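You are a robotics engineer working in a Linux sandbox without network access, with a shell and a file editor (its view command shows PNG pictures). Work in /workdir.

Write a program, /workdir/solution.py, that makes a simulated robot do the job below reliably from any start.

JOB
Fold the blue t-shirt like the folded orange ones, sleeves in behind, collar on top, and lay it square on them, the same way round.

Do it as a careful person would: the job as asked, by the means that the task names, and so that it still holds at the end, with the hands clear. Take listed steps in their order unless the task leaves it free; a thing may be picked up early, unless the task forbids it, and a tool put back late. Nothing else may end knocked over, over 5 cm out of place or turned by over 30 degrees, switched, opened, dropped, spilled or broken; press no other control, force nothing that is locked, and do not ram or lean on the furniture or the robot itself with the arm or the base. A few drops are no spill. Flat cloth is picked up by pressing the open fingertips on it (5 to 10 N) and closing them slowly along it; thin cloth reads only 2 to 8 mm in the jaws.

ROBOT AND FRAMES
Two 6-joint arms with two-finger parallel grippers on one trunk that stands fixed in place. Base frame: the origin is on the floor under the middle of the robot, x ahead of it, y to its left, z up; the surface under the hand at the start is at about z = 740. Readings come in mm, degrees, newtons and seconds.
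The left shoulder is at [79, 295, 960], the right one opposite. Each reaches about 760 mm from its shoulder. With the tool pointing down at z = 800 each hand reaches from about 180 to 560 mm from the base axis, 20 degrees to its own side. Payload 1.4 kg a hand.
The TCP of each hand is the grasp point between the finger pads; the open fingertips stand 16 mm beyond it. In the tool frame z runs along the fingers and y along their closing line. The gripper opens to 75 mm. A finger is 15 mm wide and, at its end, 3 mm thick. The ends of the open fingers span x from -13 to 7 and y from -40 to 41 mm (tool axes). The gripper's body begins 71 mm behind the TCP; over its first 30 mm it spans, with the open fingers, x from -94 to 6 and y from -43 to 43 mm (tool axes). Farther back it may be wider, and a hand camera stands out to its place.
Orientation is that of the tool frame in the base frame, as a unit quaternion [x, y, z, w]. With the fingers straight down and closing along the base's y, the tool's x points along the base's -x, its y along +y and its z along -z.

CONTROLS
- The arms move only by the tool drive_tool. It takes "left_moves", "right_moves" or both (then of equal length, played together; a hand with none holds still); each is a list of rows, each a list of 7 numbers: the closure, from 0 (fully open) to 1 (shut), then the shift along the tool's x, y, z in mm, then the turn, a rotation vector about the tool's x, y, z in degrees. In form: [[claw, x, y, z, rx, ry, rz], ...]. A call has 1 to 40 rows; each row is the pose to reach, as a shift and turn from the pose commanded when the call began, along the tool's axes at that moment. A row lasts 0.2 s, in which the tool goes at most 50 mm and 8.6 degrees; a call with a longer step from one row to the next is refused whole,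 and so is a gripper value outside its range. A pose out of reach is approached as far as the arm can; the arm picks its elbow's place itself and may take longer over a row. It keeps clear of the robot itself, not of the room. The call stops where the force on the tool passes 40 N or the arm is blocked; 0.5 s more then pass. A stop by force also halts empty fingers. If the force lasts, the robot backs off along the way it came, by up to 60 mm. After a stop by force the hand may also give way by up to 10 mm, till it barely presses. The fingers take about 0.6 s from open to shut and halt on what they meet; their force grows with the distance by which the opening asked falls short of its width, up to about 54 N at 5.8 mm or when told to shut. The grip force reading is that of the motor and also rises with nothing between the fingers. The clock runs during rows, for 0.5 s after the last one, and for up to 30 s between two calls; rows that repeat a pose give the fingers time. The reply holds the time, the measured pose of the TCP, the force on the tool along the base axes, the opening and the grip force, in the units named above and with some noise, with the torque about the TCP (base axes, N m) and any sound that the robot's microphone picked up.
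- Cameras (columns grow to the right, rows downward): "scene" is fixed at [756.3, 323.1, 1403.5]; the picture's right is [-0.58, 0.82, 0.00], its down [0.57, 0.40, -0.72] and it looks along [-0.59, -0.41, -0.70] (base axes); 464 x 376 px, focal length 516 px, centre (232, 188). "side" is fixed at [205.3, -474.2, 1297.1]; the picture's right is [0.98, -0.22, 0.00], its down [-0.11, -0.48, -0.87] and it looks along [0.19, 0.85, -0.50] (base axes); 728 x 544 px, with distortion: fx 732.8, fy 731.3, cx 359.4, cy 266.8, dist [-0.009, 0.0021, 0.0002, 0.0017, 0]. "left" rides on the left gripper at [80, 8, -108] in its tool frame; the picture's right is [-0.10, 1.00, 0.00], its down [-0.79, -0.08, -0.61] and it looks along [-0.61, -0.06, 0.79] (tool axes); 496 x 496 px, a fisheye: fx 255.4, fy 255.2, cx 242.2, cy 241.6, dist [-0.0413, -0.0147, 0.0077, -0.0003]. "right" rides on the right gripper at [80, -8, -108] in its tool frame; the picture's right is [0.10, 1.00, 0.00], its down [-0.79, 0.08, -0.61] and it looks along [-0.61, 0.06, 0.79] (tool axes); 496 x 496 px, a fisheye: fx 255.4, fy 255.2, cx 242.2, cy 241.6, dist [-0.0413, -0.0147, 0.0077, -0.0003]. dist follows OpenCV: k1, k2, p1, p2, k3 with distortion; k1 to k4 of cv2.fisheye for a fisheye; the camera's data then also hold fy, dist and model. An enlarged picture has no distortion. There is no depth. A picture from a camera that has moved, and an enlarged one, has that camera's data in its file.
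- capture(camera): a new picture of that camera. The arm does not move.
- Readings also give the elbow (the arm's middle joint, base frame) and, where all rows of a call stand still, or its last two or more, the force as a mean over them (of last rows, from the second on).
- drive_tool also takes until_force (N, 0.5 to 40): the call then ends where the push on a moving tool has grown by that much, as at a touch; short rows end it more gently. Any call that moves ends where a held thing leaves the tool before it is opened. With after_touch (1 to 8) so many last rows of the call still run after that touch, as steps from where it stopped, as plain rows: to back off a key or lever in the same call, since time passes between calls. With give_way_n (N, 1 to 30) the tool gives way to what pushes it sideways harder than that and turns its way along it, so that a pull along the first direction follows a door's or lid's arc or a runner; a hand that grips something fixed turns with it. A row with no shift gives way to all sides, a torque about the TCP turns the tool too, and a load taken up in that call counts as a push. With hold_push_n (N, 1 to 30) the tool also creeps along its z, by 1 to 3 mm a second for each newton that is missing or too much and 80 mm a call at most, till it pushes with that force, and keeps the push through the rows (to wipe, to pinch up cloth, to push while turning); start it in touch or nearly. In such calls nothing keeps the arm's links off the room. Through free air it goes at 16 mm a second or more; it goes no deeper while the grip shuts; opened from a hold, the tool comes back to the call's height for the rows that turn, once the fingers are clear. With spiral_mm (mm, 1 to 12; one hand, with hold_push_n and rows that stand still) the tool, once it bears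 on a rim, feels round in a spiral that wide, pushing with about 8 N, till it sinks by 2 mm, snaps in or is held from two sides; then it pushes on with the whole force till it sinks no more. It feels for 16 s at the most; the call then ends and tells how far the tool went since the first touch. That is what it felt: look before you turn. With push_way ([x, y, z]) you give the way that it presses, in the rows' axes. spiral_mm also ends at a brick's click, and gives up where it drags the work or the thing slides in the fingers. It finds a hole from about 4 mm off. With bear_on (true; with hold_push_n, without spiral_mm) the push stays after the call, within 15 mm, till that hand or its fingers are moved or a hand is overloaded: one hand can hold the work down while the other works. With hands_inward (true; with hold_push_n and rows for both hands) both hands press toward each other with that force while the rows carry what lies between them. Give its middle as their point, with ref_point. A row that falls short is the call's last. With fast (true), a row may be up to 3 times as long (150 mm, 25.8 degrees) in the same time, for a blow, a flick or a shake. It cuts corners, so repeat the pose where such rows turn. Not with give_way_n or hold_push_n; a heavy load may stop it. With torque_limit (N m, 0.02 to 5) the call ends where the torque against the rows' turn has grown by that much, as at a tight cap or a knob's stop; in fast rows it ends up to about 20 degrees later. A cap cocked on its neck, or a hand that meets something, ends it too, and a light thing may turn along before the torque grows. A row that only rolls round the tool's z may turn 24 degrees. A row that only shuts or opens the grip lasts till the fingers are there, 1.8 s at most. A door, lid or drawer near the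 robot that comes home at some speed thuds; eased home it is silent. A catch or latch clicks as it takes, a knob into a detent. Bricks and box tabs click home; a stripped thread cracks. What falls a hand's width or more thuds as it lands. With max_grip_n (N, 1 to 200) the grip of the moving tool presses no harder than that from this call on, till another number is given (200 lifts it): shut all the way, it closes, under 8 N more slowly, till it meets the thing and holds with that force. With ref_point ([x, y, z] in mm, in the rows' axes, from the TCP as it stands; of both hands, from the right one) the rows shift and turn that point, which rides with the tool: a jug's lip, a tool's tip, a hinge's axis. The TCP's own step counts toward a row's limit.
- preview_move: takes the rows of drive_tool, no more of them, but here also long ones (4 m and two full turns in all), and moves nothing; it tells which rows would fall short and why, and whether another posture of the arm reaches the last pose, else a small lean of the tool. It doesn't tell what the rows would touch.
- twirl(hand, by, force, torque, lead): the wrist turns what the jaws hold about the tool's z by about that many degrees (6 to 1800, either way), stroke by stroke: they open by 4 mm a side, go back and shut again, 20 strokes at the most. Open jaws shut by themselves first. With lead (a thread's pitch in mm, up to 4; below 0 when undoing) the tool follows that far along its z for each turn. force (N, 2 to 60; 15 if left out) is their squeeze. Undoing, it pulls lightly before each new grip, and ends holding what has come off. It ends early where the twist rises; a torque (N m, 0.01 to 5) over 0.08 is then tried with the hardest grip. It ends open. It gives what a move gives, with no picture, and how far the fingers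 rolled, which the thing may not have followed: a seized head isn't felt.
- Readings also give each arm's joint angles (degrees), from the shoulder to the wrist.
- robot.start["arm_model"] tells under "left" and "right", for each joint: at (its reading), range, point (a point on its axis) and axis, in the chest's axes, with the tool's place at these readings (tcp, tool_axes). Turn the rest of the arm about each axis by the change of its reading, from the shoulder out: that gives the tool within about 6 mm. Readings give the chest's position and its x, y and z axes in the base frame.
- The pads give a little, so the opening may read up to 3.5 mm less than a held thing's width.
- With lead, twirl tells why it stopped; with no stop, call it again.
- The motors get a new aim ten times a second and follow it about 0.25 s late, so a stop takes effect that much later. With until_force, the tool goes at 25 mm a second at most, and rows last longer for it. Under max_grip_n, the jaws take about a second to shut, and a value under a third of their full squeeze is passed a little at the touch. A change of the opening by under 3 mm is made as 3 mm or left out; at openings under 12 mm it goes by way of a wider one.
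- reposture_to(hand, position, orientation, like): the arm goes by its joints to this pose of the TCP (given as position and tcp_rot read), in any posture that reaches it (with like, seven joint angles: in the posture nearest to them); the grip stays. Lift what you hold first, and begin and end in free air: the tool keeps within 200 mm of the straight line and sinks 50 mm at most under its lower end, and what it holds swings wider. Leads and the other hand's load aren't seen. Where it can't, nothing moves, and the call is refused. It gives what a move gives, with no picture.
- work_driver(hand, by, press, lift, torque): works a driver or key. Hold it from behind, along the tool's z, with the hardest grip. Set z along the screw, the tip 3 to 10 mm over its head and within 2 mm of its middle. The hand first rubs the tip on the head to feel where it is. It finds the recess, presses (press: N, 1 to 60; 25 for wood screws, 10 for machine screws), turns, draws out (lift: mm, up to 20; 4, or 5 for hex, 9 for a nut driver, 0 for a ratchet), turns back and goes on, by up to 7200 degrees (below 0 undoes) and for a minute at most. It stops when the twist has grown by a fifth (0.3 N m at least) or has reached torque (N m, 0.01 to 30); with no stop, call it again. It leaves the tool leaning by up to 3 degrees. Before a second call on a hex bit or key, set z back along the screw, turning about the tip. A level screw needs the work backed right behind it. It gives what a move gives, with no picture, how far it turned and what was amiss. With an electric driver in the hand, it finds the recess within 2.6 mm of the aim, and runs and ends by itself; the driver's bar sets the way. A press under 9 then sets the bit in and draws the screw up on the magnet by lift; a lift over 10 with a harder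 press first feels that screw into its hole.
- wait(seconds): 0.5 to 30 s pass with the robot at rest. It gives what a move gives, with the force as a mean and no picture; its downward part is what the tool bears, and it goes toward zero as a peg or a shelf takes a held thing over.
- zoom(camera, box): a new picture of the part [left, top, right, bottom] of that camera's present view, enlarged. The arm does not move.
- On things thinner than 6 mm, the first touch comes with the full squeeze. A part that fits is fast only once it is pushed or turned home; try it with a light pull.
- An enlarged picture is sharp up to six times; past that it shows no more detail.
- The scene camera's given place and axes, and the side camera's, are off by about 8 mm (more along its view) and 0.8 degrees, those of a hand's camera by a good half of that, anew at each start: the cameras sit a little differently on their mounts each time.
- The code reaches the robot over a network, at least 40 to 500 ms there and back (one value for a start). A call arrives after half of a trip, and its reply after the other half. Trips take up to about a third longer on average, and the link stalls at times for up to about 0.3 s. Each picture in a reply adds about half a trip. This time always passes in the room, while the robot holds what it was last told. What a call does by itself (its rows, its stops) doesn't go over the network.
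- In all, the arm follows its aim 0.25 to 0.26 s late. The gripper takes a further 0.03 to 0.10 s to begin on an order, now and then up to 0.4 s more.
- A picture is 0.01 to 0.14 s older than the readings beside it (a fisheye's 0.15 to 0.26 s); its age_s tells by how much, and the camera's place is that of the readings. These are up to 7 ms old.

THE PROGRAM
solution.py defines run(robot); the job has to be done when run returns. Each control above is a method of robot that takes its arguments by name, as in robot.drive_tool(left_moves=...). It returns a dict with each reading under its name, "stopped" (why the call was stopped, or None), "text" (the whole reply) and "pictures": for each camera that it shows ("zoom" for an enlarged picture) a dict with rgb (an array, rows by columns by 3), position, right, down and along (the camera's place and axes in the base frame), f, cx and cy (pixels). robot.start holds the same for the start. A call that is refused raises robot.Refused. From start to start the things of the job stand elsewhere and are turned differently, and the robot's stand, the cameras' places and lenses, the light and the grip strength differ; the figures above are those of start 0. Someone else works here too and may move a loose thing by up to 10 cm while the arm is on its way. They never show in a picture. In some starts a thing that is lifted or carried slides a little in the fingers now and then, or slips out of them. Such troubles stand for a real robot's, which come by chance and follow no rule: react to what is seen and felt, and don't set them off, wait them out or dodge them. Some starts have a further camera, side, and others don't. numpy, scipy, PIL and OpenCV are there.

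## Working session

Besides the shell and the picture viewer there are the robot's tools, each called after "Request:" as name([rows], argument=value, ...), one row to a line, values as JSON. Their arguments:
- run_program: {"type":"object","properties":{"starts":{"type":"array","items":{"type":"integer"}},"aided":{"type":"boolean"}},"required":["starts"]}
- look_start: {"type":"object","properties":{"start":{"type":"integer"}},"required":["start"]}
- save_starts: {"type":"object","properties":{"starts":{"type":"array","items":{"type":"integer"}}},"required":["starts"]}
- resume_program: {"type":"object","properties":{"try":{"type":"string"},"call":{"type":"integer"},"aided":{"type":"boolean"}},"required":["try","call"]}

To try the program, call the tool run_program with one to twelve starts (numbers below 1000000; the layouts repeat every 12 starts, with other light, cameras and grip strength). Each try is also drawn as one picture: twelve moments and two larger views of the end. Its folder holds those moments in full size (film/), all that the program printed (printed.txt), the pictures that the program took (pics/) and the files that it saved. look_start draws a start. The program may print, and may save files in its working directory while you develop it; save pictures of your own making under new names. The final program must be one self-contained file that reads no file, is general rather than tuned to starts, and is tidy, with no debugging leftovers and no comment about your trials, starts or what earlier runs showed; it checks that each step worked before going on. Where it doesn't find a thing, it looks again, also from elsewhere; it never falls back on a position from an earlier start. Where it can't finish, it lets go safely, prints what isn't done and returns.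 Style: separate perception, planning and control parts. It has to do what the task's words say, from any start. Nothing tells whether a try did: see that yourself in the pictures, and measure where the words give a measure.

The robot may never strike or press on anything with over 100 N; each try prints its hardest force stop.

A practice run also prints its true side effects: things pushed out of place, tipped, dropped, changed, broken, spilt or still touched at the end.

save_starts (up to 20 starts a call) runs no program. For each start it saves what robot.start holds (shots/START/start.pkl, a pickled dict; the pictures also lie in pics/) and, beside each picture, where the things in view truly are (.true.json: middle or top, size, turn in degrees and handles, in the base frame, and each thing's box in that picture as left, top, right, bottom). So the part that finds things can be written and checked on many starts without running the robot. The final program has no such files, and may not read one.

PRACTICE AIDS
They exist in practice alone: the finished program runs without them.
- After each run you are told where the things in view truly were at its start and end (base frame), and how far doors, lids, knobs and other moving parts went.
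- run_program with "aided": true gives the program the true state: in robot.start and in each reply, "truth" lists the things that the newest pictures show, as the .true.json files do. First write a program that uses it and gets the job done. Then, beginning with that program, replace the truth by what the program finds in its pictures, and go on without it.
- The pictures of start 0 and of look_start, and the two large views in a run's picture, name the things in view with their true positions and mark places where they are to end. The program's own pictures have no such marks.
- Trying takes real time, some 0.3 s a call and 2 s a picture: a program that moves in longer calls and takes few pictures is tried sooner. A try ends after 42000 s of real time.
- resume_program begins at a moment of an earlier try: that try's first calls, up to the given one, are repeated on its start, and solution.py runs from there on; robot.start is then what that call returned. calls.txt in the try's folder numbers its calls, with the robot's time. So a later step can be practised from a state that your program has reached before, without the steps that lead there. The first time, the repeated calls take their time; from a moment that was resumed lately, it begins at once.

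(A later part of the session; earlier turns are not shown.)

```bash
cd /workdir; cat src/c_tshirt.py src/d_plan.py
```

```text
# The shirt spread out, in its own axes: u runs across it, v from the hem to the collar.
HEM_CORNER, ARMPIT, CUFF, SLEEVE_TIP = (170.0, 0.0), (177.0, 278.0), (219.0, 286.0), (262.0, 368.0)
SHOULDER, COLLAR_SIDE, NAPE, PRINT = (186.0, 427.0), (55.0, 478.0), (18.0, 464.0), (0.0, 307.0)
HALF_SHIRT = np.array([HEM_CORNER, ARMPIT, CUFF, SLEEVE_TIP, SHOULDER, COLLAR_SIDE, NAPE])
SHIRT = np.vstack([HALF_SHIRT, HALF_SHIRT[::-1] * [-1, 1]])
PRINT_AREA = 6700.0
SHIRT_MIDDLE = np.array([0.0, 240.0])


def filled(grid, *polygons):
    image = np.zeros(grid.shape, np.uint8)
    for polygon in polygons:
        cv2.fillPoly(image, [np.round(grid.to_cells(polygon) * 16).astype(np.int32)], 1, shift=4)
    return image > 0


@dataclass
class Spread:
    """The shirt lying flat, its middle at `origin` and its collar toward `angle`."""
    origin: np.ndarray
    angle: float
    score: float = 0.0

    @property
    def up(self):
        return heading(self.angle)

    @property
    def across(self):
        return -left_of(self.up)

    def on_table(self, own):
        return self.origin + (np.asarray(own, float) - SHIRT_MIDDLE) @ np.array([self.across, self.up])

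    def own(self, points):
        return SHIRT_MIDDLE + (points - self.origin) @ np.array([self.across, self.up]).T


@dataclass
class Laid:
    """How the shirt was last laid down: the kind of hold, where it was let go, how thick it was there, which way it trails."""
    kind: str
    ends: np.ndarray
    thicknesses: np.ndarray
    trail: np.ndarray

    @property
    def gap(self):
        return norm(self.ends[0] - self.ends[1])

    def depth(self, points):
        return (points - self.ends[0]) @ self.trail


SHIRT_GRID = Grid((-600, -400), (600, 900), CELL)


def fit_spread(survey, laid):
    """The flat shirt that covers the cloth and shares the most of its outline. Where the cloth was held, its outline
    tells little; where it hung lowest, nothing can be turned in. The printed front may have slid sideways."""
    def trust(points):
        return np.clip(laid.depth(points) / 90, 0.3, 1) if laid else np.ones(points.shape[:-1])

    shirt = Shape(SHIRT_GRID, filled(SHIRT_GRID, SHIRT))
    rim, outline = resample(SHIRT, 10.0), survey.outline[::3]
    field, stamp = Grid(survey.centre - 560, survey.centre + 560, 8.0), Grid((-340, -340), (348, 348), 8.0)
    distance = survey.shape.outside(field.points)
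    near = (trust(field.points) * np.exp(-(distance / 12) ** 2)).astype(np.float32)
    edge = (abs(distance) < 4).astype(np.float32)
    guesses = []
    for angle in range(0, 360, 5):
        beyond = shirt.outside(Spread(np.zeros(2), angle).own(stamp.points))
        gain = cv2.matchTemplate(near, (abs(beyond) < 4).astype(np.float32), cv2.TM_CCORR)
        loss = cv2.matchTemplate(edge, np.clip(beyond / 20 - 0.5, 0, 1.5).astype(np.float32), cv2.TM_CCORR)
        _, score, _, cell = cv2.minMaxLoc(gain - loss)
        guesses.append(Spread(field.to_world(cell) + 340, angle, score))
    scores = np.array([guess.score for guess in guesses])
    peaks = [g for g, top in zip(guesses, ndimage.maximum_filter1d(scores, 5, mode="wrap")) if g.score == top]

    def misses(x, weights):
        spread = Spread(x[:2], x[2])
        return weights * survey.shape.outside(spread.on_table(rim)), np.maximum(shirt.outside(spread.own(outline)), 0)

    fits = []
    for guess in sorted(peaks, key=lambda guess: -guess.score)[:10]:
        x = least_squares(lambda x: np.concatenate(misses(x, trust(guess.on_table(rim)) > 0.6)), np.r_[guess.origin, guess.angle],
                          loss="arctan", f_scale=9.0, x_scale=[4, 4, 1], max_nfev=20).x
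        spread = Spread(x[:2], x[2])
        off_rim, uncovered = misses(x, 1.0)
        spread.score = (10.0 * trust(spread.on_table(rim)) @ np.exp(-(off_rim / 9) ** 2)
                        - 12.0 * np.clip(uncovered / 20 - 0.5, 0, 1.5).sum())
        if laid:
            spread.score -= 2.0 * max(laid.depth(spread.on_table(SHIRT)).max() - laid.depth(outline).max() - 45, 0)
        if survey.print_area > 2000:
            spread.score -= 6.0 * np.clip(norm((spread.own(survey.print_centre) - PRINT) * [0.55, 1]) - 25, 0, 80)
        fits.append(spread)
    return max(fits, key=lambda spread: spread.score)


def top_edge(u):
    return np.interp(abs(u), *np.array([NAPE, COLLAR_SIDE, SHOULDER, SLEEVE_TIP]).T)


class Lie:
    """How the shirt lies: the flat shirt that fits it best, and where the cloth falls short of that."""

    def __init__(self, survey, laid):
        self.survey, self.spread = survey, fit_spread(survey, laid)
        self.trust = self.spread.score + np.interp(survey.area, [50e3, 110e3, 135e3], [-150, 0, 250])
        self.known = self.trust > 385

    def miss(self, own):
        """How far these points of the flat shirt lie outside the cloth."""
        return self.survey.shape.outside(self.spread.on_table(own))

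    def line(self, hem, top):
        """Where the line from u = `hem` on the hem to u = `top` on the top edge truly ends, and how far off."""
        ends = self.spread.on_table([(hem, 0.0), (top, top_edge(top))])
        way = unit(ends[1] - ends[0])
        found = ends[0] + self.survey.shape.stretch(ends[0], way)[:, None] * way
        return found, norm(found - ends)

    def hem_corner(self, side):
        """How far from the middle the cloth has its lowest corner on this side."""
        own = self.spread.own(self.survey.outline) * [side, 1]
        return own[np.argmax(own @ [1, -1.2]), 0]

    def wing(self, side):
        """The share of the sleeve and flank on this side that lies spread out."""
        wing = SHIRT_GRID.points[filled(SHIRT_GRID, SHIRT) & (side * SHIRT_GRID.points[..., 0] > 115)]
        return np.mean(self.miss(wing[::7]) < 5)

    def panel_flaw(self, low, high):
        """By how much the hem or the top edge is out of place between u = `low` and u = `high`."""
        u = np.linspace(low, high, 25)
        return max(np.percentile(abs(self.miss(np.c_[u, v])), 90) for v in (0 * u, top_edge(u)))


def strip_flaw(survey, strip):
    """How far the shirt with both sides folded in is from being straight and even; one is as much as will do."""
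    widths = np.array([np.ptp(survey.shape.stretch(strip.point(share * strip.length, 0), left_of(strip.along)))
                       for share in (-0.42, 0.0, 0.4)])
    return max(abs(strip.length - 467) / 38, *abs(widths - [198, 186, 190]) / [28, 16, 28],
               strip.outside(survey.outline).max() / 24, abs(strip.local(survey.print_centre)[1]) / 25)


def packet_flaw(survey, packet, pile):
    """Likewise for the folded shirt: its size against the pile's, what juts out or is missing, its print's place, creases."""
    size = np.ptp(survey.bounds(packet), axis=0)
    return max(*abs(size - [pile.length, pile.width]) / 22, packet.outside(survey.outline).max() / 15,
               (1 - survey.area / size.prod()) / 0.15, *abs(packet.local(survey.print_centre) - [-52, 0]) / 25,
               survey.crease_area(packet.point(packet.length / 2, 0)) / 400)


def stack_flaw(survey, pile):
    """Likewise for how the folded shirt's edges lie to those of the pile."""
    return abs(survey.bounds(pile) - np.outer([-0.5, 0.5], [pile.length, pile.width])).max() / 21


# ======================================================================================
# Planning: where the arms can be, and routes for both of them
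# ======================================================================================

SHELF_LOW, SHELF_HIGH = np.array([-200.0, -437.0, 600.0]), np.array([163.0, 437.0, 862.0])
MAST, MAST_RADIUS, UPPER_ARM_RADIUS = np.array([-40.0, 0.0]), 27.0, 48.0
# Balls that wrap an arm: the link that carries each, its place from that link's end, and its radius.
BALLS = np.array([[1, 0, 0, 0, 51], [1, 0, 0, -100, 48], [2, -200, 0, -8, 34], [2, -155, -10, -3, 32], [2, -101, -5, 4, 27],
                  [2, -51, -11, -1, 27], [2, 12, -10, -3, 42], [3, 2, 3, -7, 38], [3, 64, 5, -1, 42],
                  [4, -10, 42, -76, 20], [4, -10, -51, -68, 16], [4, -88, 35, -84, 12], [4, -88, -52, -78, 12],
                  [4, -40, 0, -121, 30], [4, 33, 0, -123, 12], [4, 83, 8, -130, 18],
                  [4, -2, 35, -15, 12], [4, -7, -34, -18, 14]], float)
ABOVE_FINGERS = slice(0, -2)
BERTH = BALLS[:, 4] + np.r_[27, 6, 8, 15, 8, 4, 3, np.zeros(8), 6, 0, 0]  # some need more room from the other arm
PINCH_FORCE, DRAG_FORCE = 7.0, 3.5


class Unreachable(Failure):
    """The arms cannot go where a plan wants them."""


def arm_balls(hand, q):
    points, axes = arm_chain(hand, q)
    links, places = BALLS[:, 0].astype(int), BALLS[:, 1:4] * [1, SIDE[hand], 1]
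    return points[..., links, :] + (axes[..., links, :, :] @ places[..., None])[..., 0]


def body_gap(hand, balls):
    """How far an arm keeps from the shelf that carries it, from the mast and from its own upper arm."""
    shelf = norm(np.maximum(np.maximum(SHELF_LOW - balls, balls - SHELF_HIGH), 0))
    gaps = np.minimum(shelf, norm(balls[..., :2] - MAST) - MAST_RADIUS)
    out, way = balls - shoulder(hand), balls[..., :1, :] - shoulder(hand)
    share = np.clip((out * way).sum(-1) / (way * way).sum(-1), -0.4, 1)
    own = np.where(BALLS[:, 0] > 2, norm(out - share[..., None] * way) - UPPER_ARM_RADIUS, np.inf)
    return (np.minimum(gaps, own) - BALLS[:, 4]).min(-1)


def arms_gap(left, right):
    squares = ((left ** 2).sum(-1)[..., :, None] + (right ** 2).sum(-1)[..., None, :]
               - 2 * left @ np.swapaxes(right, -1, -2))
    return (np.sqrt(np.maximum(squares, 0)) - BERTH[:, None] - BERTH).min((-1, -2))


def lean_share(height):
    """How much of a slope may go into leaning: none for a pinch, little near the table."""
    return np.clip(height / 120, 0.3, 1.0) if height else 0.0


def sloping(hand, points, yaws, slopes, share):
    """Poses whose fingers slope away from the shoulder."""
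    off = np.radians(outward(hand, points) - yaws)
    tilts = slopes * (np.cos(off) if share else 1.0)
    return np.stack(np.broadcast_arrays(*np.moveaxis(points, -1, 0), yaws, tilts, share * slopes * np.sin(off)), -1)


@dataclass
class Stance:
    """Poses of a hand at one place, with what each costs and the balls round the arm as it touches and as it presses."""
    poses: np.ndarray
    costs: np.ndarray
    balls: np.ndarray


class Space:
    """Tells how much room the arms have: in their joints, from the robot, the table and the pile."""

    def __init__(self, calibration, pile=None):
        self.calibration, self.pile = calibration, pile
        self.caution = 0.0  # added to the room between the arms, after the robot has found it too little

    def room(self, hand, poses, push=0.0):
        """Margins of one arm, scaled so that 0 is just enough and 5 is ample, and the balls round it."""
        joints = joints_for(hand, poses)
        readings = joints - self.calibration.errors[hand][:6]
        if push:
            joints = readings = readings + yielding(hand, joints, push)
        balls = arm_balls(hand, (joints + readings) / 2)
        below = balls[..., 2] - TABLE_Z + 8 * push
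        if self.pile:
            below = np.minimum(below, np.maximum(below - PILE_HEIGHT, self.pile.outside(balls)))
        gaps = [(body_gap(hand, arm_balls(hand, readings)) - 4) / 2,
                ((below - BALLS[:, 4])[..., ABOVE_FINGERS].min(-1) - 4) / 2]
        return np.concatenate([joint_margins(readings) - 2, np.stack(gaps, -1)], -1), balls

    def margins(self, poses):
        """All margins for poses of both hands, which stand side by side in the last axis but one."""
        (left, left_balls), (right, right_balls) = (self.room(hand, poses[..., i, :]) for i, hand in enumerate(HANDS))
        return np.concatenate([left, right, (arms_gap(left_balls, right_balls)[..., None] - 6) / 4], -1)

    def ground(self, place):
        return PILE_HEIGHT if self.pile and self.pile.outside(place) < 5 else 0.0

    def settle(self, hand, place, height, yaw):
        """The pose at this place and yaw that slopes just enough to leave the arm room."""
        slopes = np.arange(0.0, 86.0, 5.0)
        poses = sloping(hand, at_height(place, height), natural_yaw(hand, place, yaw), slopes, lean_share(height))
        return poses[np.argmax(np.minimum(self.room(hand, poses)[0].min(-1), 9) - slopes / 30)]

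    def settle_both(self, places, height, yaws, wished_tilts):
        """Likewise for two hands so near that they could meet. A change of tilt wrings the cloth, and worse if the
        fingers turn away from the other hand; a lean only bends it."""
        tilts, leans = (a.ravel() for a in np.meshgrid(np.arange(-50.0, 81, 5), lean_share(height) * np.arange(-70.0, 71, 7)))
        stances = []
        for hand, place, other, yaw, wish in zip(HANDS, places, places[::-1], yaws, wished_tilts):
            poses = np.stack(np.broadcast_arrays(*at_height(place, height), yaw, tilts, leans), -1)
            margins, balls = self.room(hand, poses)
            inward = (tilts - wish) * np.sign(heading(yaw) @ (other - place))
            costs = (np.maximum(inward / 30, -inward / 15) ** 2 + (leans / 70) ** 2
                     + (np.maximum(7 - margins.min(-1), 0) / 3) ** 2 + np.maximum(2 - margins.min(-1), 0) ** 2)
            best = np.argsort(costs)[:130]
            stances.append(Stance(poses[best], costs[best], balls[best]))
        left, right = stances
        costs = left.costs[:, None] + right.costs + (np.maximum(36 - arms_gap(left.balls[:, None], right.balls), 0) / 14) ** 2
        i, j = np.unravel_index(costs.argmin(), costs.shape)
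        return {"left": left.poses[i], "right": right.poses[j]}

    def stance(self, hand, place, closing, play, wish=None, slide=(0.0, 0.0), tilt=0.0):
        """The ways to pinch at `place`, closing within `play` of `closing`; those near the yaw `wish` and `tilt` cost less."""
        turns = np.arange(-play, play + 1, 10.0 if play > 15 else 5.0)
        senses, turns, tilts = (a.ravel() for a in np.meshgrid([-90, 90], turns, np.arange(0, 46, 5.0)))
        ground = self.ground(place)
        poses = sloping(hand, at_height(place, ground), natural_yaw(hand, place, closing + senses + turns), 0, 0)
        poses[:, TILT] = tilts
        (free, balls), (pressed, pressed_balls) = self.room(hand, poses), self.room(hand, poses, PINCH_FORCE)
        fingertips = place + np.multiply.outer([0.5, -0.5], OPENING * heading(poses[:, YAW] + 90))
        least = np.minimum(np.minimum(free, pressed).min(-1), -self.calibration.table.outside(fingertips).max(0) / 2)
        if any(slide):
            least = np.minimum(least, self.room(hand, poses - np.r_[slide, 0, 0, 0, 0])[0].min(-1))
        if self.pile and not ground:
            least = np.minimum(least, (self.pile.outside(balls[:, -2:]).min(-1) - 14) / 2)
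        costs = abs(tilts - tilt) / 45 + (turns / (play + 10)) ** 2 + np.maximum(6 - least, 0) / 4
        if wish is not None:
            costs += np.clip(abs(wrap(poses[:, YAW] - wish)) - play, 0, 70) / 40
        good = np.nonzero(least > 1.5)[0]
        good = good[np.argsort(costs[good])[:140]]
        return Stance(poses[good], costs[good], np.stack([balls[good], pressed_balls[good]], 1))

    def together(self, places, closings, play, wishes=(None, None), slide=(0.0, 0.0), tilts=(0.0, 0.0)):
        """The cost and the poses of the best way for both hands to pinch at once; no poses if there is none."""
        left, right = (self.stance(*asked, play, wish, slide, tilt)
                       for *asked, wish, tilt in zip(HANDS, places, closings, wishes, tilts))
        gaps = arms_gap(left.balls[:, None], right.balls).min(-1)
        costs = np.where(gaps > 13 + self.caution, left.costs[:, None] + right.costs + np.maximum(25 - gaps, 0) / 12, np.inf)
        if not np.isfinite(costs).any():
            return np.inf, None
        i, j = np.unravel_index(costs.argmin(), costs.shape)
        return costs[i, j], {"left": left.poses[i], "right": right.poses[j]}


class Reach:
    """A table of the room that an arm has, by place and direction, in the best of some poses."""

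    GRID, STEP = Grid((-210, -1020), (840, 1050), 30.0), 15.0

    def __init__(self, space, hand, poses_for, push=0.0):
        ways = np.arange(0.0, 360.0 + self.STEP, self.STEP)
        near = abs(norm(self.GRID.points - shoulder(hand)[:2]) - 480) < 350
        self.table = np.full((*self.GRID.shape, len(ways)), -30.0)
        for poses in poses_for(self.GRID.points[near][:, None], ways):
            self.table[near] = np.maximum(self.table[near], space.room(hand, poses, push)[0].min(-1))

    def cost(self, places, *ways):
        """Nothing where the arm has ample room in one of these directions, and much where it has none."""
        cells = np.moveaxis(self.GRID.to_cells(np.atleast_2d(places)), -1, 0)[::-1]
        margin = np.max([ndimage.map_coordinates(self.table, np.broadcast_arrays(*cells, way % 360 / self.STEP),
                                                 order=1, mode="nearest") for way in ways], 0)
        return np.maximum(6 - margin, 0) / 5 + 1.5 * np.clip(2.5 - margin, 0, 12)


@functools.lru_cache(None)
def holding_reach(calibration, hand, height):
    """The reach, by yaw, of a hand that holds cloth at this height or pinches it on the table."""
    def poses_for(places, yaws):
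        for slope in (0.0, 15.0, 30.0, 45.0, 60.0) if height < 100 else (40.0, 60.0, 80.0):
            yield sloping(hand, at_height(places, height), yaws, slope, lean_share(height))

    return Reach(Space(calibration), hand, poses_for, 0.0 if height else PINCH_FORCE)


ROW_SECONDS = 0.2
TURN_SPEED, LADEN_TURN_SPEED = 100.0, 60.0  # degrees per second; the soft wrists trail in quick turns
CLOSE_GAP = 170.0  # hands nearer to each other than this would wring cloth out of the jaws in quick turns


def lifted(pose, by):
    return pose + [0, 0, by, 0, 0, 0]


def placed(pose, place, height):
    return np.r_[at_height(place, height), pose[3:]]


@dataclass
class Row:
    """Both hands' poses, openings and downward pushes at the end of one row of the drive."""
    poses: np.ndarray
    widths: np.ndarray
    pushes: np.ndarray


class Route:
    """A path of both hands, put together leg by leg; `rows` bends it to where the arms can be."""

    def __init__(self, space, start):
        self.space = space
        self.wish, self.slack, self.legs = [start.poses], [np.zeros((2, 6))], []
        self.widths, self.pushes = start.widths.copy(), np.zeros(2)

    def end(self, hand):
        return self.wish[-1][HANDS.index(hand)]

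    @property
    def gap(self):
        return norm(self.end("left")[:3] - self.end("right")[:3])

    def jaws(self, hands, width, push=0.0):
        """The opening and the push for the legs that follow."""
        for hand in hands:
            self.widths[HANDS.index(hand)], self.pushes[HANDS.index(hand)] = width, push

    def move(self, goals, speed=300.0, exact=False):
        """Straight to `goals`, in one row at least; the turn of the tools may give unless `exact`."""
        start = self.wish[-1]
        goal = np.array([goals.get(hand, self.end(hand)) for hand in HANDS])
        count = int(max(norm(goal[:, :3] - start[:, :3]).max() / 40, abs(goal - start)[:, 3:].max() / 12)) + 1
        for poses in np.linspace(start, goal, count + 1)[1:]:
            self.wish.append(poses)
            self.slack.append(np.array([self._slack(pose, width, push > 0 or (exact and hand in goals))
                                        for hand, pose, width, push in zip(HANDS, poses, self.widths, self.pushes)]))
        self.legs.append((len(self.wish) - 1 - count, len(self.wish), speed, self.widths.copy(), self.pushes.copy()))

    def shift(self, hands, by, speed=300.0, exact=False):
        self.move({hand: self.end(hand) + np.r_[by, 0, 0, 0] for hand in hands}, speed, exact)

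    def pause(self, rows):
        for _ in range(rows):
            self.legs.append((len(self.wish) - 1, len(self.wish), 1.0, self.widths.copy(), self.pushes.copy()))

    @staticmethod
    def _slack(pose, width, exact):
        """How far a pose may stray: a hand that holds cloth keeps its place, a low one its level."""
        if exact:
            return np.zeros(6)
        aloft = np.clip((pose[2] - TABLE_Z - 20) / 120, 0, 1)
        shift = 30.0 * max(aloft - 0.6, 0) / 0.4 if width > 0 else 0.0
        return np.array([shift, shift, shift / 2, 6 + 9 * aloft, 8 + 14 * aloft, 0.5 + 20 * aloft])

    def _bend(self):
        """The poses nearest to the wished ones that leave the arms room, changing smoothly."""
        wish, slack = np.array(self.wish), np.array(self.slack)
        count = len(wish)
        steps = sparse.kron(sparse.diags([1.0, -1.0], [0, 1], (count - 1, count)), sparse.eye(12))
        steps = steps @ sparse.diags((slack / [8, 8, 8, 5, 5, 5]).ravel())
        keep = sparse.eye(12 * count) + steps.T @ steps
        probes = np.r_[np.zeros((1, 12)), 0.01 * np.eye(12)].reshape(13, 1, 2, 6)
        x, best = np.zeros_like(wish), (-np.inf, wish)
        for attempt in range(24):
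            margins = self.space.margins(wish + slack * (x + probes))
            least = margins[0][slack.any((1, 2))].min(initial=9.0)
            best = max(best, (least, wish + slack * x), key=lambda found: found[0])
            if least > 3.5 or (attempt > 9 and best[0] > 1.5):
                break
            wants = 1.5 * np.logaddexp(0, 5 - margins)
            slopes = np.moveaxis(wants[1:] - wants[0], 0, -1) / 0.01
            blocks = np.swapaxes(slopes, 1, 2) @ slopes
            curvature = keep + sparse.bsr_matrix((blocks, np.arange(count), np.arange(count + 1)))
            step = spsolve(curvature.tocsc(), keep @ x.ravel() + (slopes * wants[0][..., None]).sum(1).ravel())
            x -= np.clip(step.reshape(x.shape), -0.8, 0.8) * (1.0 if attempt < 6 else 0.5)
        return best

    def possible(self):
        return self._bend()[0] > 0.5

    def rows(self):
        least, poses = self._bend()
        if least < -1.5:
            raise Unreachable("the arms have no room for this move")
        rows = []
        for first, end, speed, widths, pushes in self.legs:
            leg = poses[first:end]
            steps = np.diff(leg, axis=0)
            turn_speed = TURN_SPEED if widths.any() or norm(leg[0, 0, :3] - leg[0, 1, :3]) > CLOSE_GAP else LADEN_TURN_SPEED
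            seconds = np.maximum(norm(steps[..., :3]) / speed, norm(steps[..., 3:]) / turn_speed).max(-1, initial=1e-6)
            clock = np.r_[0.0, np.cumsum(seconds)]
            for moment in np.linspace(0, clock[-1], int(clock[-1] / ROW_SECONDS) + 2)[1:]:
                pose = [np.interp(moment, clock, track) for track in leg.reshape(-1, 12).T]
                rows.append(Row(np.reshape(pose, (2, 6)), widths, pushes))
        return rows
```

```bash
cd /workdir; cat src/e_legs.py src/f_pile.py src/g_control.py
```

```text
# ======================================================================================
# Planning: the legs of looking, pinching, carrying and letting go
# ======================================================================================

QUICK, BRISK, GENTLE, CREEP = 470.0, 235.0, 120.0, 47.0  # mm per second
WIDE, NARROW = 75.0, 55.0  # openings for pinching a corner and a fold
GRIP = NARROW / 2  # cloth that a pinch takes up on either side
RUN_UP = 32.0  # how far from the pile a pushing hand comes down
TAUT = 10.0  # by so much the soft arms are told to spread beyond the cloth between them
FOLDED_LENGTH = 241.0
HALF_HANG = FOLDED_LENGTH - WIDE / 2
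SWEEP = [(25, -15, 80, 85, 90, 0), (5, -10, 85, 80, 70, 35), (10, 30, 60, 72, 90, -35), (-10, 15, 95, 55, 110, 0),
         (-60, -14, 85, 85, 90, -15), (35, 5, 85, 78, 100, 20)]  # joint angles from which to see the whole table


def survey_pose(hand, target):
    """High up and tipped so that the hand's camera has a clear view of the table toward `target`."""
    turn = min(-SIDE[hand] * outward(hand, target), 34.0)
    return pose_at(hand, np.array([turn, -16.0, 85.0, 85.0, 90.0, 0.0]))


def parked(hand):
    """Out of the other arm's way."""
    return survey_pose(hand, shoulder(hand)[:2] + heading(15 * SIDE[hand]))


def overlook_pose(space, hand, target):
    """The pose from which the hand's camera sees all round `target` clear of the fingers, and most steeply."""
    way = outward(hand, target)
    radii, heights, tilts = (a.ravel() for a in np.meshgrid(np.arange(150, 620, 25), np.arange(180, 470, 40),
                                                            np.arange(0, 61, 10)))
    poses = sloping(hand, at_height(shoulder(hand)[:2] + radii[:, None] * heading(way), heights), way, tilts, 0)
    (seat, lens), axes = space.calibration.mounts[hand], axes_of(poses)
    lenses = (poses[:, :3] + axes @ seat)[:, None]
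    rays = at_height(Rectangle(target, way, 350, 350).corners(), PILE_HEIGHT) - lenses
    seen = rays @ axes @ lens
    down = np.degrees(np.arctan2(seen[..., 1], seen[..., 2]))
    at_shelf = lenses + rays * (SHELF_HIGH[2] - lenses[..., 2:]) / rays[..., 2:]
    behind_shelf = np.minimum(SHELF_HIGH - at_shelf, at_shelf - SHELF_LOW)[..., :2].min(-1)
    costs = (np.maximum(abs(down + 28) - 20, 0).max(1) + 10 * unit(rays.mean(1))[:, 2]
             + np.maximum(behind_shelf, 0).max(1) / 4 + np.maximum(6 - space.room(hand, poses)[0].min(-1), 0) ** 2)
    return poses[costs.argmin()]


@dataclass
class Span:
    """The line between the hands, or many such: its middle, the way it faces, its length and the hands' yaws on it."""
    middle: np.ndarray
    angle: float
    gap: float
    yaws: tuple = (0.0, 0.0)
    limit: float = 105.0  # how far a hand's yaw follows the line, from the way its arm points
    floor: float = 0.0  # the height of what lies under it
    tilts: tuple = (0.0, 0.0)  # of the hands, as they pinched
    toes: tuple = None  # of hands that face each other: by so much more they slope aloft, to keep the cloth from flaring

    @classmethod
    def between(cls, left, right):
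        return cls((left + right) / 2, bearing(left - right) - 90, norm(left - right))

    @classmethod
    def held_by(cls, poses):
        span = cls.between(*(poses[hand][:2] for hand in HANDS))
        return replace(span, yaws=tuple(poses[hand][YAW] - span.angle for hand in HANDS),
                       tilts=tuple(poses[hand][TILT] for hand in HANDS))

    @property
    def skews(self):
        """By how much each hand's fingers are turned from the line, their inner side ahead."""
        return wrap(np.add(self.yaws, 90), 180) * [1, -1]

    def place(self, hand, ahead=0.0):
        out = heading(self.angle)
        return self.middle + np.asarray(ahead)[..., None] * out + SIDE[hand] * self.gap / 2 * left_of(out)

    def moved(self, ahead=0.0, wider=0.0):
        return replace(self, middle=self.middle + ahead * heading(self.angle), gap=self.gap + wider)

    def pick(self, index):
        return replace(self, middle=self.middle[index], angle=self.angle[index])

    def poses(self, space, height):
        places = [self.place(hand) for hand in HANDS]
        yaws = [natural_yaw(hand, place, self.angle + yaw, self.limit) for hand, place, yaw in zip(HANDS, places, self.yaws)]
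        if self.toes is not None:
            toes = np.clip((height - 50) / 110, 0, 1) * np.sin(np.radians(self.yaws)) * self.toes * [-1, 1]
            return space.settle_both(places, self.floor + height, yaws, self.tilts + toes)
        return {hand: space.settle(hand, place, self.floor + height, yaw) for hand, place, yaw in zip(HANDS, places, yaws)}


def withdrawn(hand, pose, rise):
    """Higher by `rise`, and nearer to the shoulder if the arm is stretched."""
    out = pose[:2] - shoulder(hand)[:2]
    return pose + np.r_[-unit(out) * np.clip(norm(out) - 480, 0, rise), rise, 0, 0, 0]


def add_touch(route, poses, width, hover=100.0):
    """Down onto the cloth with open jaws, and press."""
    route.jaws(poses, width)
    route.move({hand: lifted(pose, hover) for hand, pose in poses.items()}, QUICK)
    route.move({hand: lifted(pose, 30) for hand, pose in poses.items()}, BRISK)
    route.move(poses, CREEP, exact=True)
    for share in (0.5, 1.0):
        route.jaws(poses, width, share * PINCH_FORCE)
        route.pause(1)


def add_pinch(route, poses, width, slide=(0.0, 0.0)):
    """Press and shut, sliding by `slide` to end at the poses. A hand that the other arm reaches over comes in low."""
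    slide = np.r_[slide, 0, 0, 0, 0]
    starts = {hand: pose - slide for hand, pose in poses.items()}
    if len(poses) > 1 and arms_gap(*(route.space.room(hand, starts[hand])[1] for hand in HANDS)) < 45:
        near, far = sorted(HANDS, key=lambda hand: poses[hand][0])
        aside = starts[near] + [-10, 120 * SIDE[near], 0, 0, 0, 0]
        route.jaws(HANDS, width)
        route.move({near: lifted(aside, 130), far: lifted(starts[far], 150)}, QUICK)
        route.move({near: lifted(aside, 60), far: lifted(starts[far], 90)}, BRISK)
        add_touch(route, starts, width, 45.0)
    else:
        add_touch(route, starts, width)
    for step in range(5):
        route.jaws(poses, width * (1 - step / 4), PINCH_FORCE + 0.5 * (step % 2))
        route.move({hand: pose + slide * min(step + 1, 4) / 4 for hand, pose in starts.items()}, exact=True)
    route.pause(1)
    route.jaws(poses, 0.0)


def add_lift(route, height, wider=-4.0, toes=None):
    """Straight up with what both hands have pinched."""
    route.shift(HANDS, [0, 0, 60], BRISK)
    held = replace(Span.held_by({hand: route.end(hand) for hand in HANDS}), limit=180.0, toes=toes)
    route.move(held.moved(wider=wider).poses(route.space, height), BRISK)


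def add_carry(route, span, height, speed):
    """Bring what both hands have lifted to `span`, turning it on the way."""
    start, low = Span.held_by({hand: route.end(hand) for hand in HANDS}), route.end("left")[2] - TABLE_Z
    end = Span.held_by(span.poses(route.space, height))
    turn = wrap(end.angle - start.angle)
    rolls = np.add(end.yaws, end.angle) - np.add(start.yaws, start.angle) - turn
    for share in (0.25, 0.5, 0.75, 1.0):
        now = Span(start.middle + share * (span.middle - start.middle), start.angle + share * turn, span.gap,
                   start.yaws + share * rolls, 180.0, tilts=start.tilts + share * np.subtract(end.tilts, start.tilts),
                   toes=None if span.toes is None else (0.0, 0.0))
        route.move(now.poses(route.space, low + (span.floor + height - low) * min(1.5 * share, 1)), speed)


def add_hanging(route, lay, height):
    """Lift the pinched shirt till it hangs free over the middle of its lay; returns the span there."""
    add_lift(route, 80)
    span = replace(lay.span.moved(0.45 * lay.travel), gap=route.gap)
    add_carry(route, span, height, QUICK)
    return span


def add_shakes(route, span, height, count=2):
    here = span.poses(route.space, height)
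    for ahead in (55, -55) * count:
        route.move({hand: placed(here[hand], span.place(hand, ahead), height) for hand in HANDS}, 600.0)


def add_lay(route, span, travel, hang, rest, clearance=40.0):
    """Let the hanging cloth's end touch down `travel` ahead of `span`, draw it out from there and let go."""
    way = np.sign(travel)
    route.move(span.moved(travel).poses(route.space, hang + clearance), 1.5 * BRISK)
    route.pause(2)
    for ahead, height, speed in ((travel, hang, 200), (travel - 80 * way, hang - 50, 200), (55 * way, 50, 215), (0, rest, GENTLE)):
        route.move(span.moved(ahead).poses(route.space, height), speed)
    add_release(route, HANDS, -way * heading(span.angle))


def add_tuck(route, span, way):
    """Raise the pinched fold toward the body, which lies `way` of it, till the wing hangs; then lay it on the wing."""
    for ahead, height, speed in ((23, 75, BRISK), (73, 140, BRISK), (154, 176, BRISK), (154, 176, 0), (154, 136, BRISK),
                                 (48, 48, 190), (-2, 10, GENTLE)):
        if speed:
            route.move(span.moved(way * ahead, 12).poses(route.space, height), speed)
        else:
            route.pause(2)
    add_release(route, HANDS, -way * heading(span.angle))


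def add_halving(route, lay):
    """Lift the strip by its middle and lay it down doubled."""
    add_lift(route, HALF_HANG - 10, TAUT, lay.span.toes)
    add_carry(route, lay.span.moved(lay.travel), HALF_HANG + 30, BRISK)
    add_lay(route, lay.span, lay.travel, HALF_HANG, 15, 30)


def add_stacking(route, held, lay, hang):
    """Peel the folded shirt off the table by its fold, and lay it on the pile, its collar first."""
    for ahead, height in ((15, 55), (70, 130), (130, hang - 15)):
        route.move(held.moved(ahead, TAUT).poses(route.space, height), BRISK)
    add_carry(route, lay.span.moved(lay.travel - 20), hang + 25, BRISK)
    add_lay(route, lay.span, lay.travel, hang, 15, 15)


def backed(pose):
    """The pose of a shoving hand before it meets the pile."""
    return pose + np.concatenate([RUN_UP * heading(pose[..., YAW]), 0 * pose[..., 2:]], -1)


def add_probe(route, hand, pose, width):
    """One hand comes down at the pose and presses there, while the other keeps out of the way."""
    route.jaws([hand], width)
    route.move({hand: route.space.settle(hand, pose[:2], 130, pose[YAW]), OTHER[hand]: parked(OTHER[hand])}, QUICK)
    add_touch(route, {hand: pose}, width, 45.0)


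def add_shove(route, hand, poses):
    """The fingers skim the table, push the pile's lowest shirt through the poses and draw back."""
    route.move({hand: backed(poses[0])}, CREEP, exact=True)
    for pose in poses:
        route.move({hand: pose}, 70.0, exact=True)
    route.pause(2)
    last = backed(poses[-1]) + [0, 0, 0, 0, 6, 0]
    route.move({hand: lifted(last, 10)}, GENTLE)
    route.move({hand: route.space.settle(hand, last[:2], 130, last[YAW])}, BRISK)


def add_drag(route, hand, poses):
    """The open fingers press lightly on the pile's top and take it along through the poses."""
    add_probe(route, hand, poses[0], OPENING)
    route.jaws([hand], OPENING, DRAG_FORCE)
    route.pause(2)
    for pose in poses:
        route.move({hand: pose}, 70.0)
    route.pause(2)
    route.jaws([hand], OPENING)
    route.shift([hand], [0, 0, 50], BRISK)
    route.move({hand: withdrawn(hand, route.end(hand), 60)}, BRISK)


def add_tow(route, hand, stops):
    """Draw the pinched edge through `stops`, each a place, a height and the way in which the edge then leads."""
    yaw = route.end(hand)[YAW] - stops[0][2]
    for place, height, way in stops[1:]:
        route.move({hand: route.space.settle(hand, place, height, natural_yaw(hand, place, yaw + way, 105))}, 140.0)
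    add_release(route, [hand], heading(stops[-1][2]))


def add_release(route, hands, away, width=40.0, sweep=35.0):
    """Open so that the inner finger stays put, and stroke the held edge down with it."""
    for opening, slide in ((0.0, width / 4), (width / 2, width / 4), (width, 0.0)):
        route.jaws(hands, opening)
        route.shift(hands, np.r_[slide * away, 0])
    route.shift(hands, np.r_[sweep * away, 0], 2 * CREEP)
    route.shift(hands, [0, 0, 30], BRISK)
    route.move({hand: withdrawn(hand, route.end(hand), 60) for hand in hands}, 1.5 * BRISK)


def add_plain_lay(route, lay):
    """Both hands lay down what hangs from them, turned as suits their arms."""
    span = replace(lay.span, gap=route.gap, limit=0.0)
    add_carry(route, span.moved(0.6 * lay.travel), 470, BRISK)
    add_lay(route, span, lay.travel - 30, 420, 13)


def add_lowering(route, hand, span):
    """One hand, alone with the hanging shirt, draws it down along the span so that each hand can reach one end."""
    route.jaws([OTHER[hand]], OPENING)
    route.move({OTHER[hand]: parked(OTHER[hand])}, QUICK)
    far, near = span.place(OTHER[hand], 70), span.place(hand, 70)
    for place, height, speed in ((route.end(hand)[:2], 400, BRISK), (far, 470, BRISK), (far, 400, BRISK),
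                                 (near + 40 * unit(far - near), 60, BRISK), (near, 25, GENTLE)):
        out = place - shoulder(hand)[:2]
        place = shoulder(hand)[:2] + unit(out) * np.clip(norm(out), 280, 590)
        route.move({hand: route.space.settle(hand, place, height, natural_yaw(hand, place, route.end(hand)[YAW], 30))}, speed)
    route.jaws([hand], OPENING)
    route.pause(2)
    route.move({hand: withdrawn(hand, route.end(hand), 100)}, BRISK)


# ======================================================================================
# Planning: pushing the pile to where both hands reach over it, and back
# ======================================================================================

FINGER_FACE = 7.0  # from the fingertips' middle to their flat side
SHOVE_LAG, DRAG_LAG = 12.0, 25.0  # how far the pile trails the hand's aim
FRICTION_RADII = np.array([75.0, 115.0])  # between which the pile's friction on the table acts
BLIND_STROKE = 120.0  # how far a hand that does not steer may move the pile before the next look
SHELF = Rectangle((SHELF_LOW + SHELF_HIGH)[:2] / 2, 0.0, *(SHELF_HIGH - SHELF_LOW)[:2])


def cheapest(costs, extra, limit=200):
    """The index at which the costs, with an `extra` cost that is dear to reckon, are least, and that total."""
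    best = (int(np.argmin(costs)), np.inf)
    for index in np.argsort(costs)[:limit]:
        if costs[index] >= best[1]:
            break
        best = min(best, (index, costs[index] + extra(index)), key=lambda found: found[1])
    return best


def overhang(table, points, margin=10.0):
    return (np.maximum(table.outside(points) + margin, 0) / 50) ** 2


def crowding(boxes, other, margin=25.0):
    corners = other.corners().reshape(4, *[1] * np.ndim(boxes.angle), 2)
    gap = np.minimum(other.outside(boxes.corners()).min(0), boxes.outside(corners).min(0))
    return (np.maximum(margin - np.minimum(gap, other.outside(boxes.centre)), 0) / 16) ** 2


def misplacement(boxes, home):
    """One where the boxes are as far from home as they may be left."""
    return np.hypot(norm(boxes.centre - home.centre) / 28, wrap(boxes.angle - home.angle) / 17)


def leading_with(box, turn):
    """The box as it is moved: its length runs toward the edge that lies `turn` (quarter turns, in degrees) from its top."""
    sides = (box.width, box.length) if turn % 180 else (box.length, box.width)
    return Rectangle(box.centre, box.angle + turn, *sides)


def shoved(box, drift, bend, run):
    """Where a box gets to on an arc that sets off `drift` beside its length and curves by `bend` radians a mm."""
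    turn = np.degrees(bend * run)
    chord = run * np.sinc(turn / 360)
    return replace(box, centre=box.centre + chord[..., None] * heading(box.angle + drift + turn / 2), angle=box.angle + turn)


@dataclass(frozen=True)
class Pusher:
    """A way to push the pile by its side: with both fingers, which steer, or with a leaning tip, which reaches farther."""
    hand: str
    width: float
    tilt: float
    lean: float
    cost: float

    lag, run_up = SHOVE_LAG, RUN_UP

    @property
    def steers(self):
        return not self.lean

    def seat(self, box):
        """How far ahead of the moving box's middle the fingertips are."""
        return -box.length / 2 - FINGER_FACE

    def poses(self, places, ways):
        yaws = natural_yaw(self.hand, places, ways + 180)
        off = outward(self.hand, places) - yaws
        if self.lean:
            yaws = yaws + np.sign(off) * np.clip(abs(off) - 105, 0, 35)
        return np.stack(np.broadcast_arrays(*np.moveaxis(at_height(places, 0.0), -1, 0), yaws, self.tilt,
                                            self.lean * np.sign(off)), -1)


@dataclass(frozen=True)
class Dragger:
    """A way to drag the bare pile by pressing lightly on its top. It reaches farthest, but does not steer."""
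    hand: str
    tilt: float
    ahead: float
    cost: float

    width, lag, run_up, steers = OPENING, DRAG_LAG, 0.0, False

    def seat(self, box):
        return self.ahead

    def poses(self, places, ways):
        return sloping(self.hand, at_height(places, PILE_HEIGHT), outward(self.hand, places) + 0 * ways, self.tilt, 0)


PUSHERS = [Pusher(hand, *kind) for hand in HANDS for kind in
           ((OPENING, -14, 0, 0.0), (OPENING, -8, 0, 0.4), (0, -12, 10, 1.0), (0, -12, 22, 1.5), (0, -12, 33, 3.0))]
DRAGGERS = [Dragger(hand, tilt, ahead, cost - ahead / 100) for hand in HANDS
            for tilt, cost in ((15, 3.5), (45, 3.5), (55, 5.5)) for ahead in (-50, 0, 50)]


@functools.lru_cache(None)
def pushing_reach(calibration, pusher):
    return Reach(Space(calibration), pusher.hand, lambda places, ways: [pusher.poses(places, ways)])


@dataclass
class Shove:
    """A push that moves the pile toward its edge at `turn`, acting `offset` left of its middle."""
    pile: Rectangle
    turn: float
    pusher: Pusher
    offset: float
    drift: float
    bend: float
    run: float

    def _after(self, run):
        return shoved(leading_with(self.pile, self.turn), self.drift, self.bend, run)

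    @property
    def stroke(self):
        return self.run if self.pusher.steers else self.run / np.ceil(self.run / BLIND_STROKE)

    @property
    def goal(self):
        return leading_with(self._after(self.run), -self.turn)

    @property
    def end(self):
        return leading_with(self._after(self.stroke), -self.turn)

    @property
    def poses(self):
        boxes = self._after(np.linspace(0, self.stroke + self.pusher.lag, int(self.stroke / 40) + 2))
        return self.pusher.poses(boxes.point(self.pusher.seat(boxes), self.offset), boxes.angle)


class PileMover:
    """Finds a short series of pushes that leaves the pile well placed."""

    DRIFT, BEND, RUN = np.meshgrid(np.arange(-18.0, 19, 6), np.linspace(-1 / 180, 1 / 180, 15), np.arange(0.0, 620, 15))

    def __init__(self, calibration, pushers, depth):
        self.calibration, self.pushers, self.depth = calibration, pushers, depth

    def _efforts(self, pile, turn, garment):
        """Where each arc takes the pile and what it costs, and a function that gives the shove along one of them."""
        boxes = shoved(leading_with(pile, turn), self.DRIFT, self.BEND, self.RUN)
        first, acts = boxes.pick(np.s_[:, :, :1]), -np.multiply.outer(FRICTION_RADII ** 2, self.BEND[..., :1])
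        ways, costs = [], []
        for pusher in self.pushers:
            reach, seat = pushing_reach(self.calibration, pusher), pusher.seat(boxes)
            for shift in (-22, 0, 22) if pusher.steers else (0,):
                offset = acts.mean(0) + shift + seat * np.sin(np.radians(self.DRIFT[..., :1]))
                landing = first.point(seat - pusher.run_up, offset[..., None])
                room = reach.cost(landing, first.angle) + (100 * (garment.outside(landing) < 45) if garment else 0)
                room += 100 * (abs(offset) > boxes.width / 2 - 25 - pusher.width / 2)
                if room.min() < 1.5:
                    room = np.maximum.accumulate(np.maximum(reach.cost(boxes.point(seat, offset[..., None]), boxes.angle), room), -1)
                steering = (((acts - acts.mean(0) - shift) / 30) ** 4).max(0) if pusher.steers else 0.3 * self.RUN / BLIND_STROKE
                ways.append((pusher, offset))
                costs.append(np.where(room < 1.5, room + pusher.cost + steering, np.inf) + self.RUN / 300)
        costs = np.array(costs)
        trouble = (20 * overhang(self.calibration.table, boxes.corners(), 0).sum(0) + crowding(boxes, SHELF, 12)
                   + (crowding(boxes, garment) if garment else 0))
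        efforts = (costs.min(0) + np.maximum.accumulate(trouble, -1) - trouble[..., :1] + np.where(self.RUN, 0.7, np.inf)
                   + (self.DRIFT / 20) ** 2 + (self.BEND * 200) ** 2)

        def shove(index):
            arc = np.unravel_index(index, self.RUN.shape)
            pusher, offset = ways[costs[(slice(None), *arc)].argmin()]
            return Shove(pile, turn, pusher, offset[arc[:2]][0], self.DRIFT[arc], self.BEND[arc], self.RUN[arc])

        ends = leading_with(boxes, -turn)
        return replace(ends, centre=ends.centre.reshape(-1, 2), angle=ends.angle.ravel()), efforts.ravel(), shove

    def plan(self, pile, goal_cost, garment=None, extra=lambda end: 0.0):
        """The least cost of pushes and of where they leave the pile, with an `extra` cost of that place; and the pushes."""
        series = [(goal_cost(pile).item(), 0.0, pile, [])]
        front = series[:]
        for _ in range(self.depth):
            front = sorted((longer for old in front for longer in self._extended(*old[1:], goal_cost, garment, 200 // len(front))),
                           key=lambda found: found[0])
            series, front = series + front, front[:1] + front[1::len(front) // 24 + 1]
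        index, cost = cheapest(np.array([found[0] for found in series]), lambda i: extra(series[i][2]), 100)
        return cost, series[index][3]

    def _extended(self, spent, pile, shoves, goal_cost, garment, count):
        """The best ways to go on with one more push on each side, no two of which end alike."""
        for turn in (90, -90, 0, 180):
            ends, efforts, shove = self._efforts(pile, turn, garment)
            arcs = np.nonzero(efforts < 12)[0]
            totals = spent + efforts[arcs] + goal_cost(ends.pick(arcs))
            order = np.argsort(totals)
            cells = np.round(np.c_[ends.centre[arcs] / 25, ends.angle[arcs] / 8])[order]
            for k in order[np.sort(np.unique(cells, axis=0, return_index=True)[1])[:count]]:
                yield totals[k], spent + efforts[arcs[k]], ends.pick(arcs[k]), shoves + [shove(arcs[k])]

    def homing(self, pile, home, garment=None):
        return self.plan(pile, lambda piles: 2.5 * misplacement(piles, home) ** 2, garment)


# ======================================================================================
# Control: the arms and their cameras
# ======================================================================================

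MAX_ROWS, MAX_CALL_TURN, PLAIN_SHIFT, PLAIN_TURN = 40, 160.0, 49.5, 8.5


class Stopped(Failure):
    """A move did not run to its end."""


class Arms:
    """Plays rows of true poses on the robot, and takes pictures with the hands' cameras."""

    def __init__(self, robot, calibration):
        self.robot, self.calibration = robot, calibration
        self.space = Space(calibration)
        self.reply = robot.start
        self.aims = [self._read_frame(hand) for hand in HANDS]
        self.take_bearings()

    def _read_frame(self, hand):
        return (np.array(self.reply[hand + "_position"], float),
                Rotation.from_quat(self.reply[hand + "_tcp_rot"]).as_matrix())

    def _read_joints(self, hand):
        return np.delete(np.array(self.reply[hand + "_joint angles"], float), 2)

    def pose(self, hand):
        return self.calibration.true_pose(hand, self._read_joints(hand))

    def opening(self, hand):
        return self.reply[hand + "_grip_width"]

    def holds_cloth(self, hand):
        return 1.2 < self.opening(hand) < 16

    def take_bearings(self):
        """Go on from where the hands truly are."""
        widths = np.array([min(self.opening(hand), OPENING) for hand in HANDS])
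        self.row = Row(np.array([self.pose(hand) for hand in HANDS]), widths * (widths > 16), np.zeros(2))

    def picture(self, hand, box=None):
        if box is None:
            data = self.robot.capture(camera=hand)["pictures"][hand]
        else:
            data = self.robot.zoom(camera=hand, box=box)["pictures"]["zoom"]
        return self.calibration.locate(Picture(hand, data, self._read_joints(hand)))

    @contextlib.contextmanager
    def route(self, rise=0.0):
        """A route from where the hands are, to be filled with legs; it is played, higher by `rise`, as the block ends."""
        route = Route(self.space, self.row)
        yield route
        self.play([replace(row, poses=lifted(row.poses, rise)) for row in route.rows()])

    def open_jaws(self):
        self.reply = self.robot.drive_tool(left_moves=[[0.0] * 7] * 3, right_moves=[[0.0] * 7] * 3)
        self.take_bearings()

    def _aims(self, row):
        """The TCP frames to command so that the soft arms truly stand and push as the row says."""
        aims = []
        for hand, pose, push in zip(HANDS, row.poses, row.pushes):
            joints = joints_for(hand, pose)
            tip, axes = tool_frame(hand, self.calibration.readings_for(hand, joints) + yielding(hand, joints, push))
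            aims.append((tip - FINGERTIP * axes[:, 2], axes))
        return aims

    def play(self, rows):
        while rows:
            moves, aims, fast = ([], []), self.aims, False
            for row in rows[:MAX_ROWS]:
                ahead = self._aims(row)
                turns = [turn_between(old[1], new[1]) for old, new in zip(self.aims, ahead)]
                if norm(np.array(turns)).max() > MAX_CALL_TURN:
                    break
                for i, (place, axes) in enumerate(ahead):
                    origin, frame = self.aims[i]
                    fast |= norm(place - aims[i][0]) > PLAIN_SHIFT or norm(turn_between(aims[i][1], axes)) > PLAIN_TURN
                    moves[i].append(np.r_[1 - row.widths[i] / OPENING, frame.T @ (place - origin), turns[i]].tolist())
                aims = ahead
            self._drive(moves, bool(fast), aims, rows[len(moves[0]) - 1])
            rows = rows[len(moves[0]):]

    def _drive(self, moves, fast, aims, last):
        preview = self.robot.preview_move(left_moves=moves[0], right_moves=moves[1])["text"]
        if "fall short" in preview:
            raise Unreachable(preview)
        self.reply = self.robot.drive_tool(left_moves=moves[0], right_moves=moves[1], fast=fast)
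        self.aims, self.row = aims, last
        if self.reply["stopped"] or "out of reach" in self.reply["text"]:
            self.aims = [self._read_frame(hand) for hand in HANDS]
            self.take_bearings()
            raise Stopped(self.reply["stopped"] or "a hand fell short")
```

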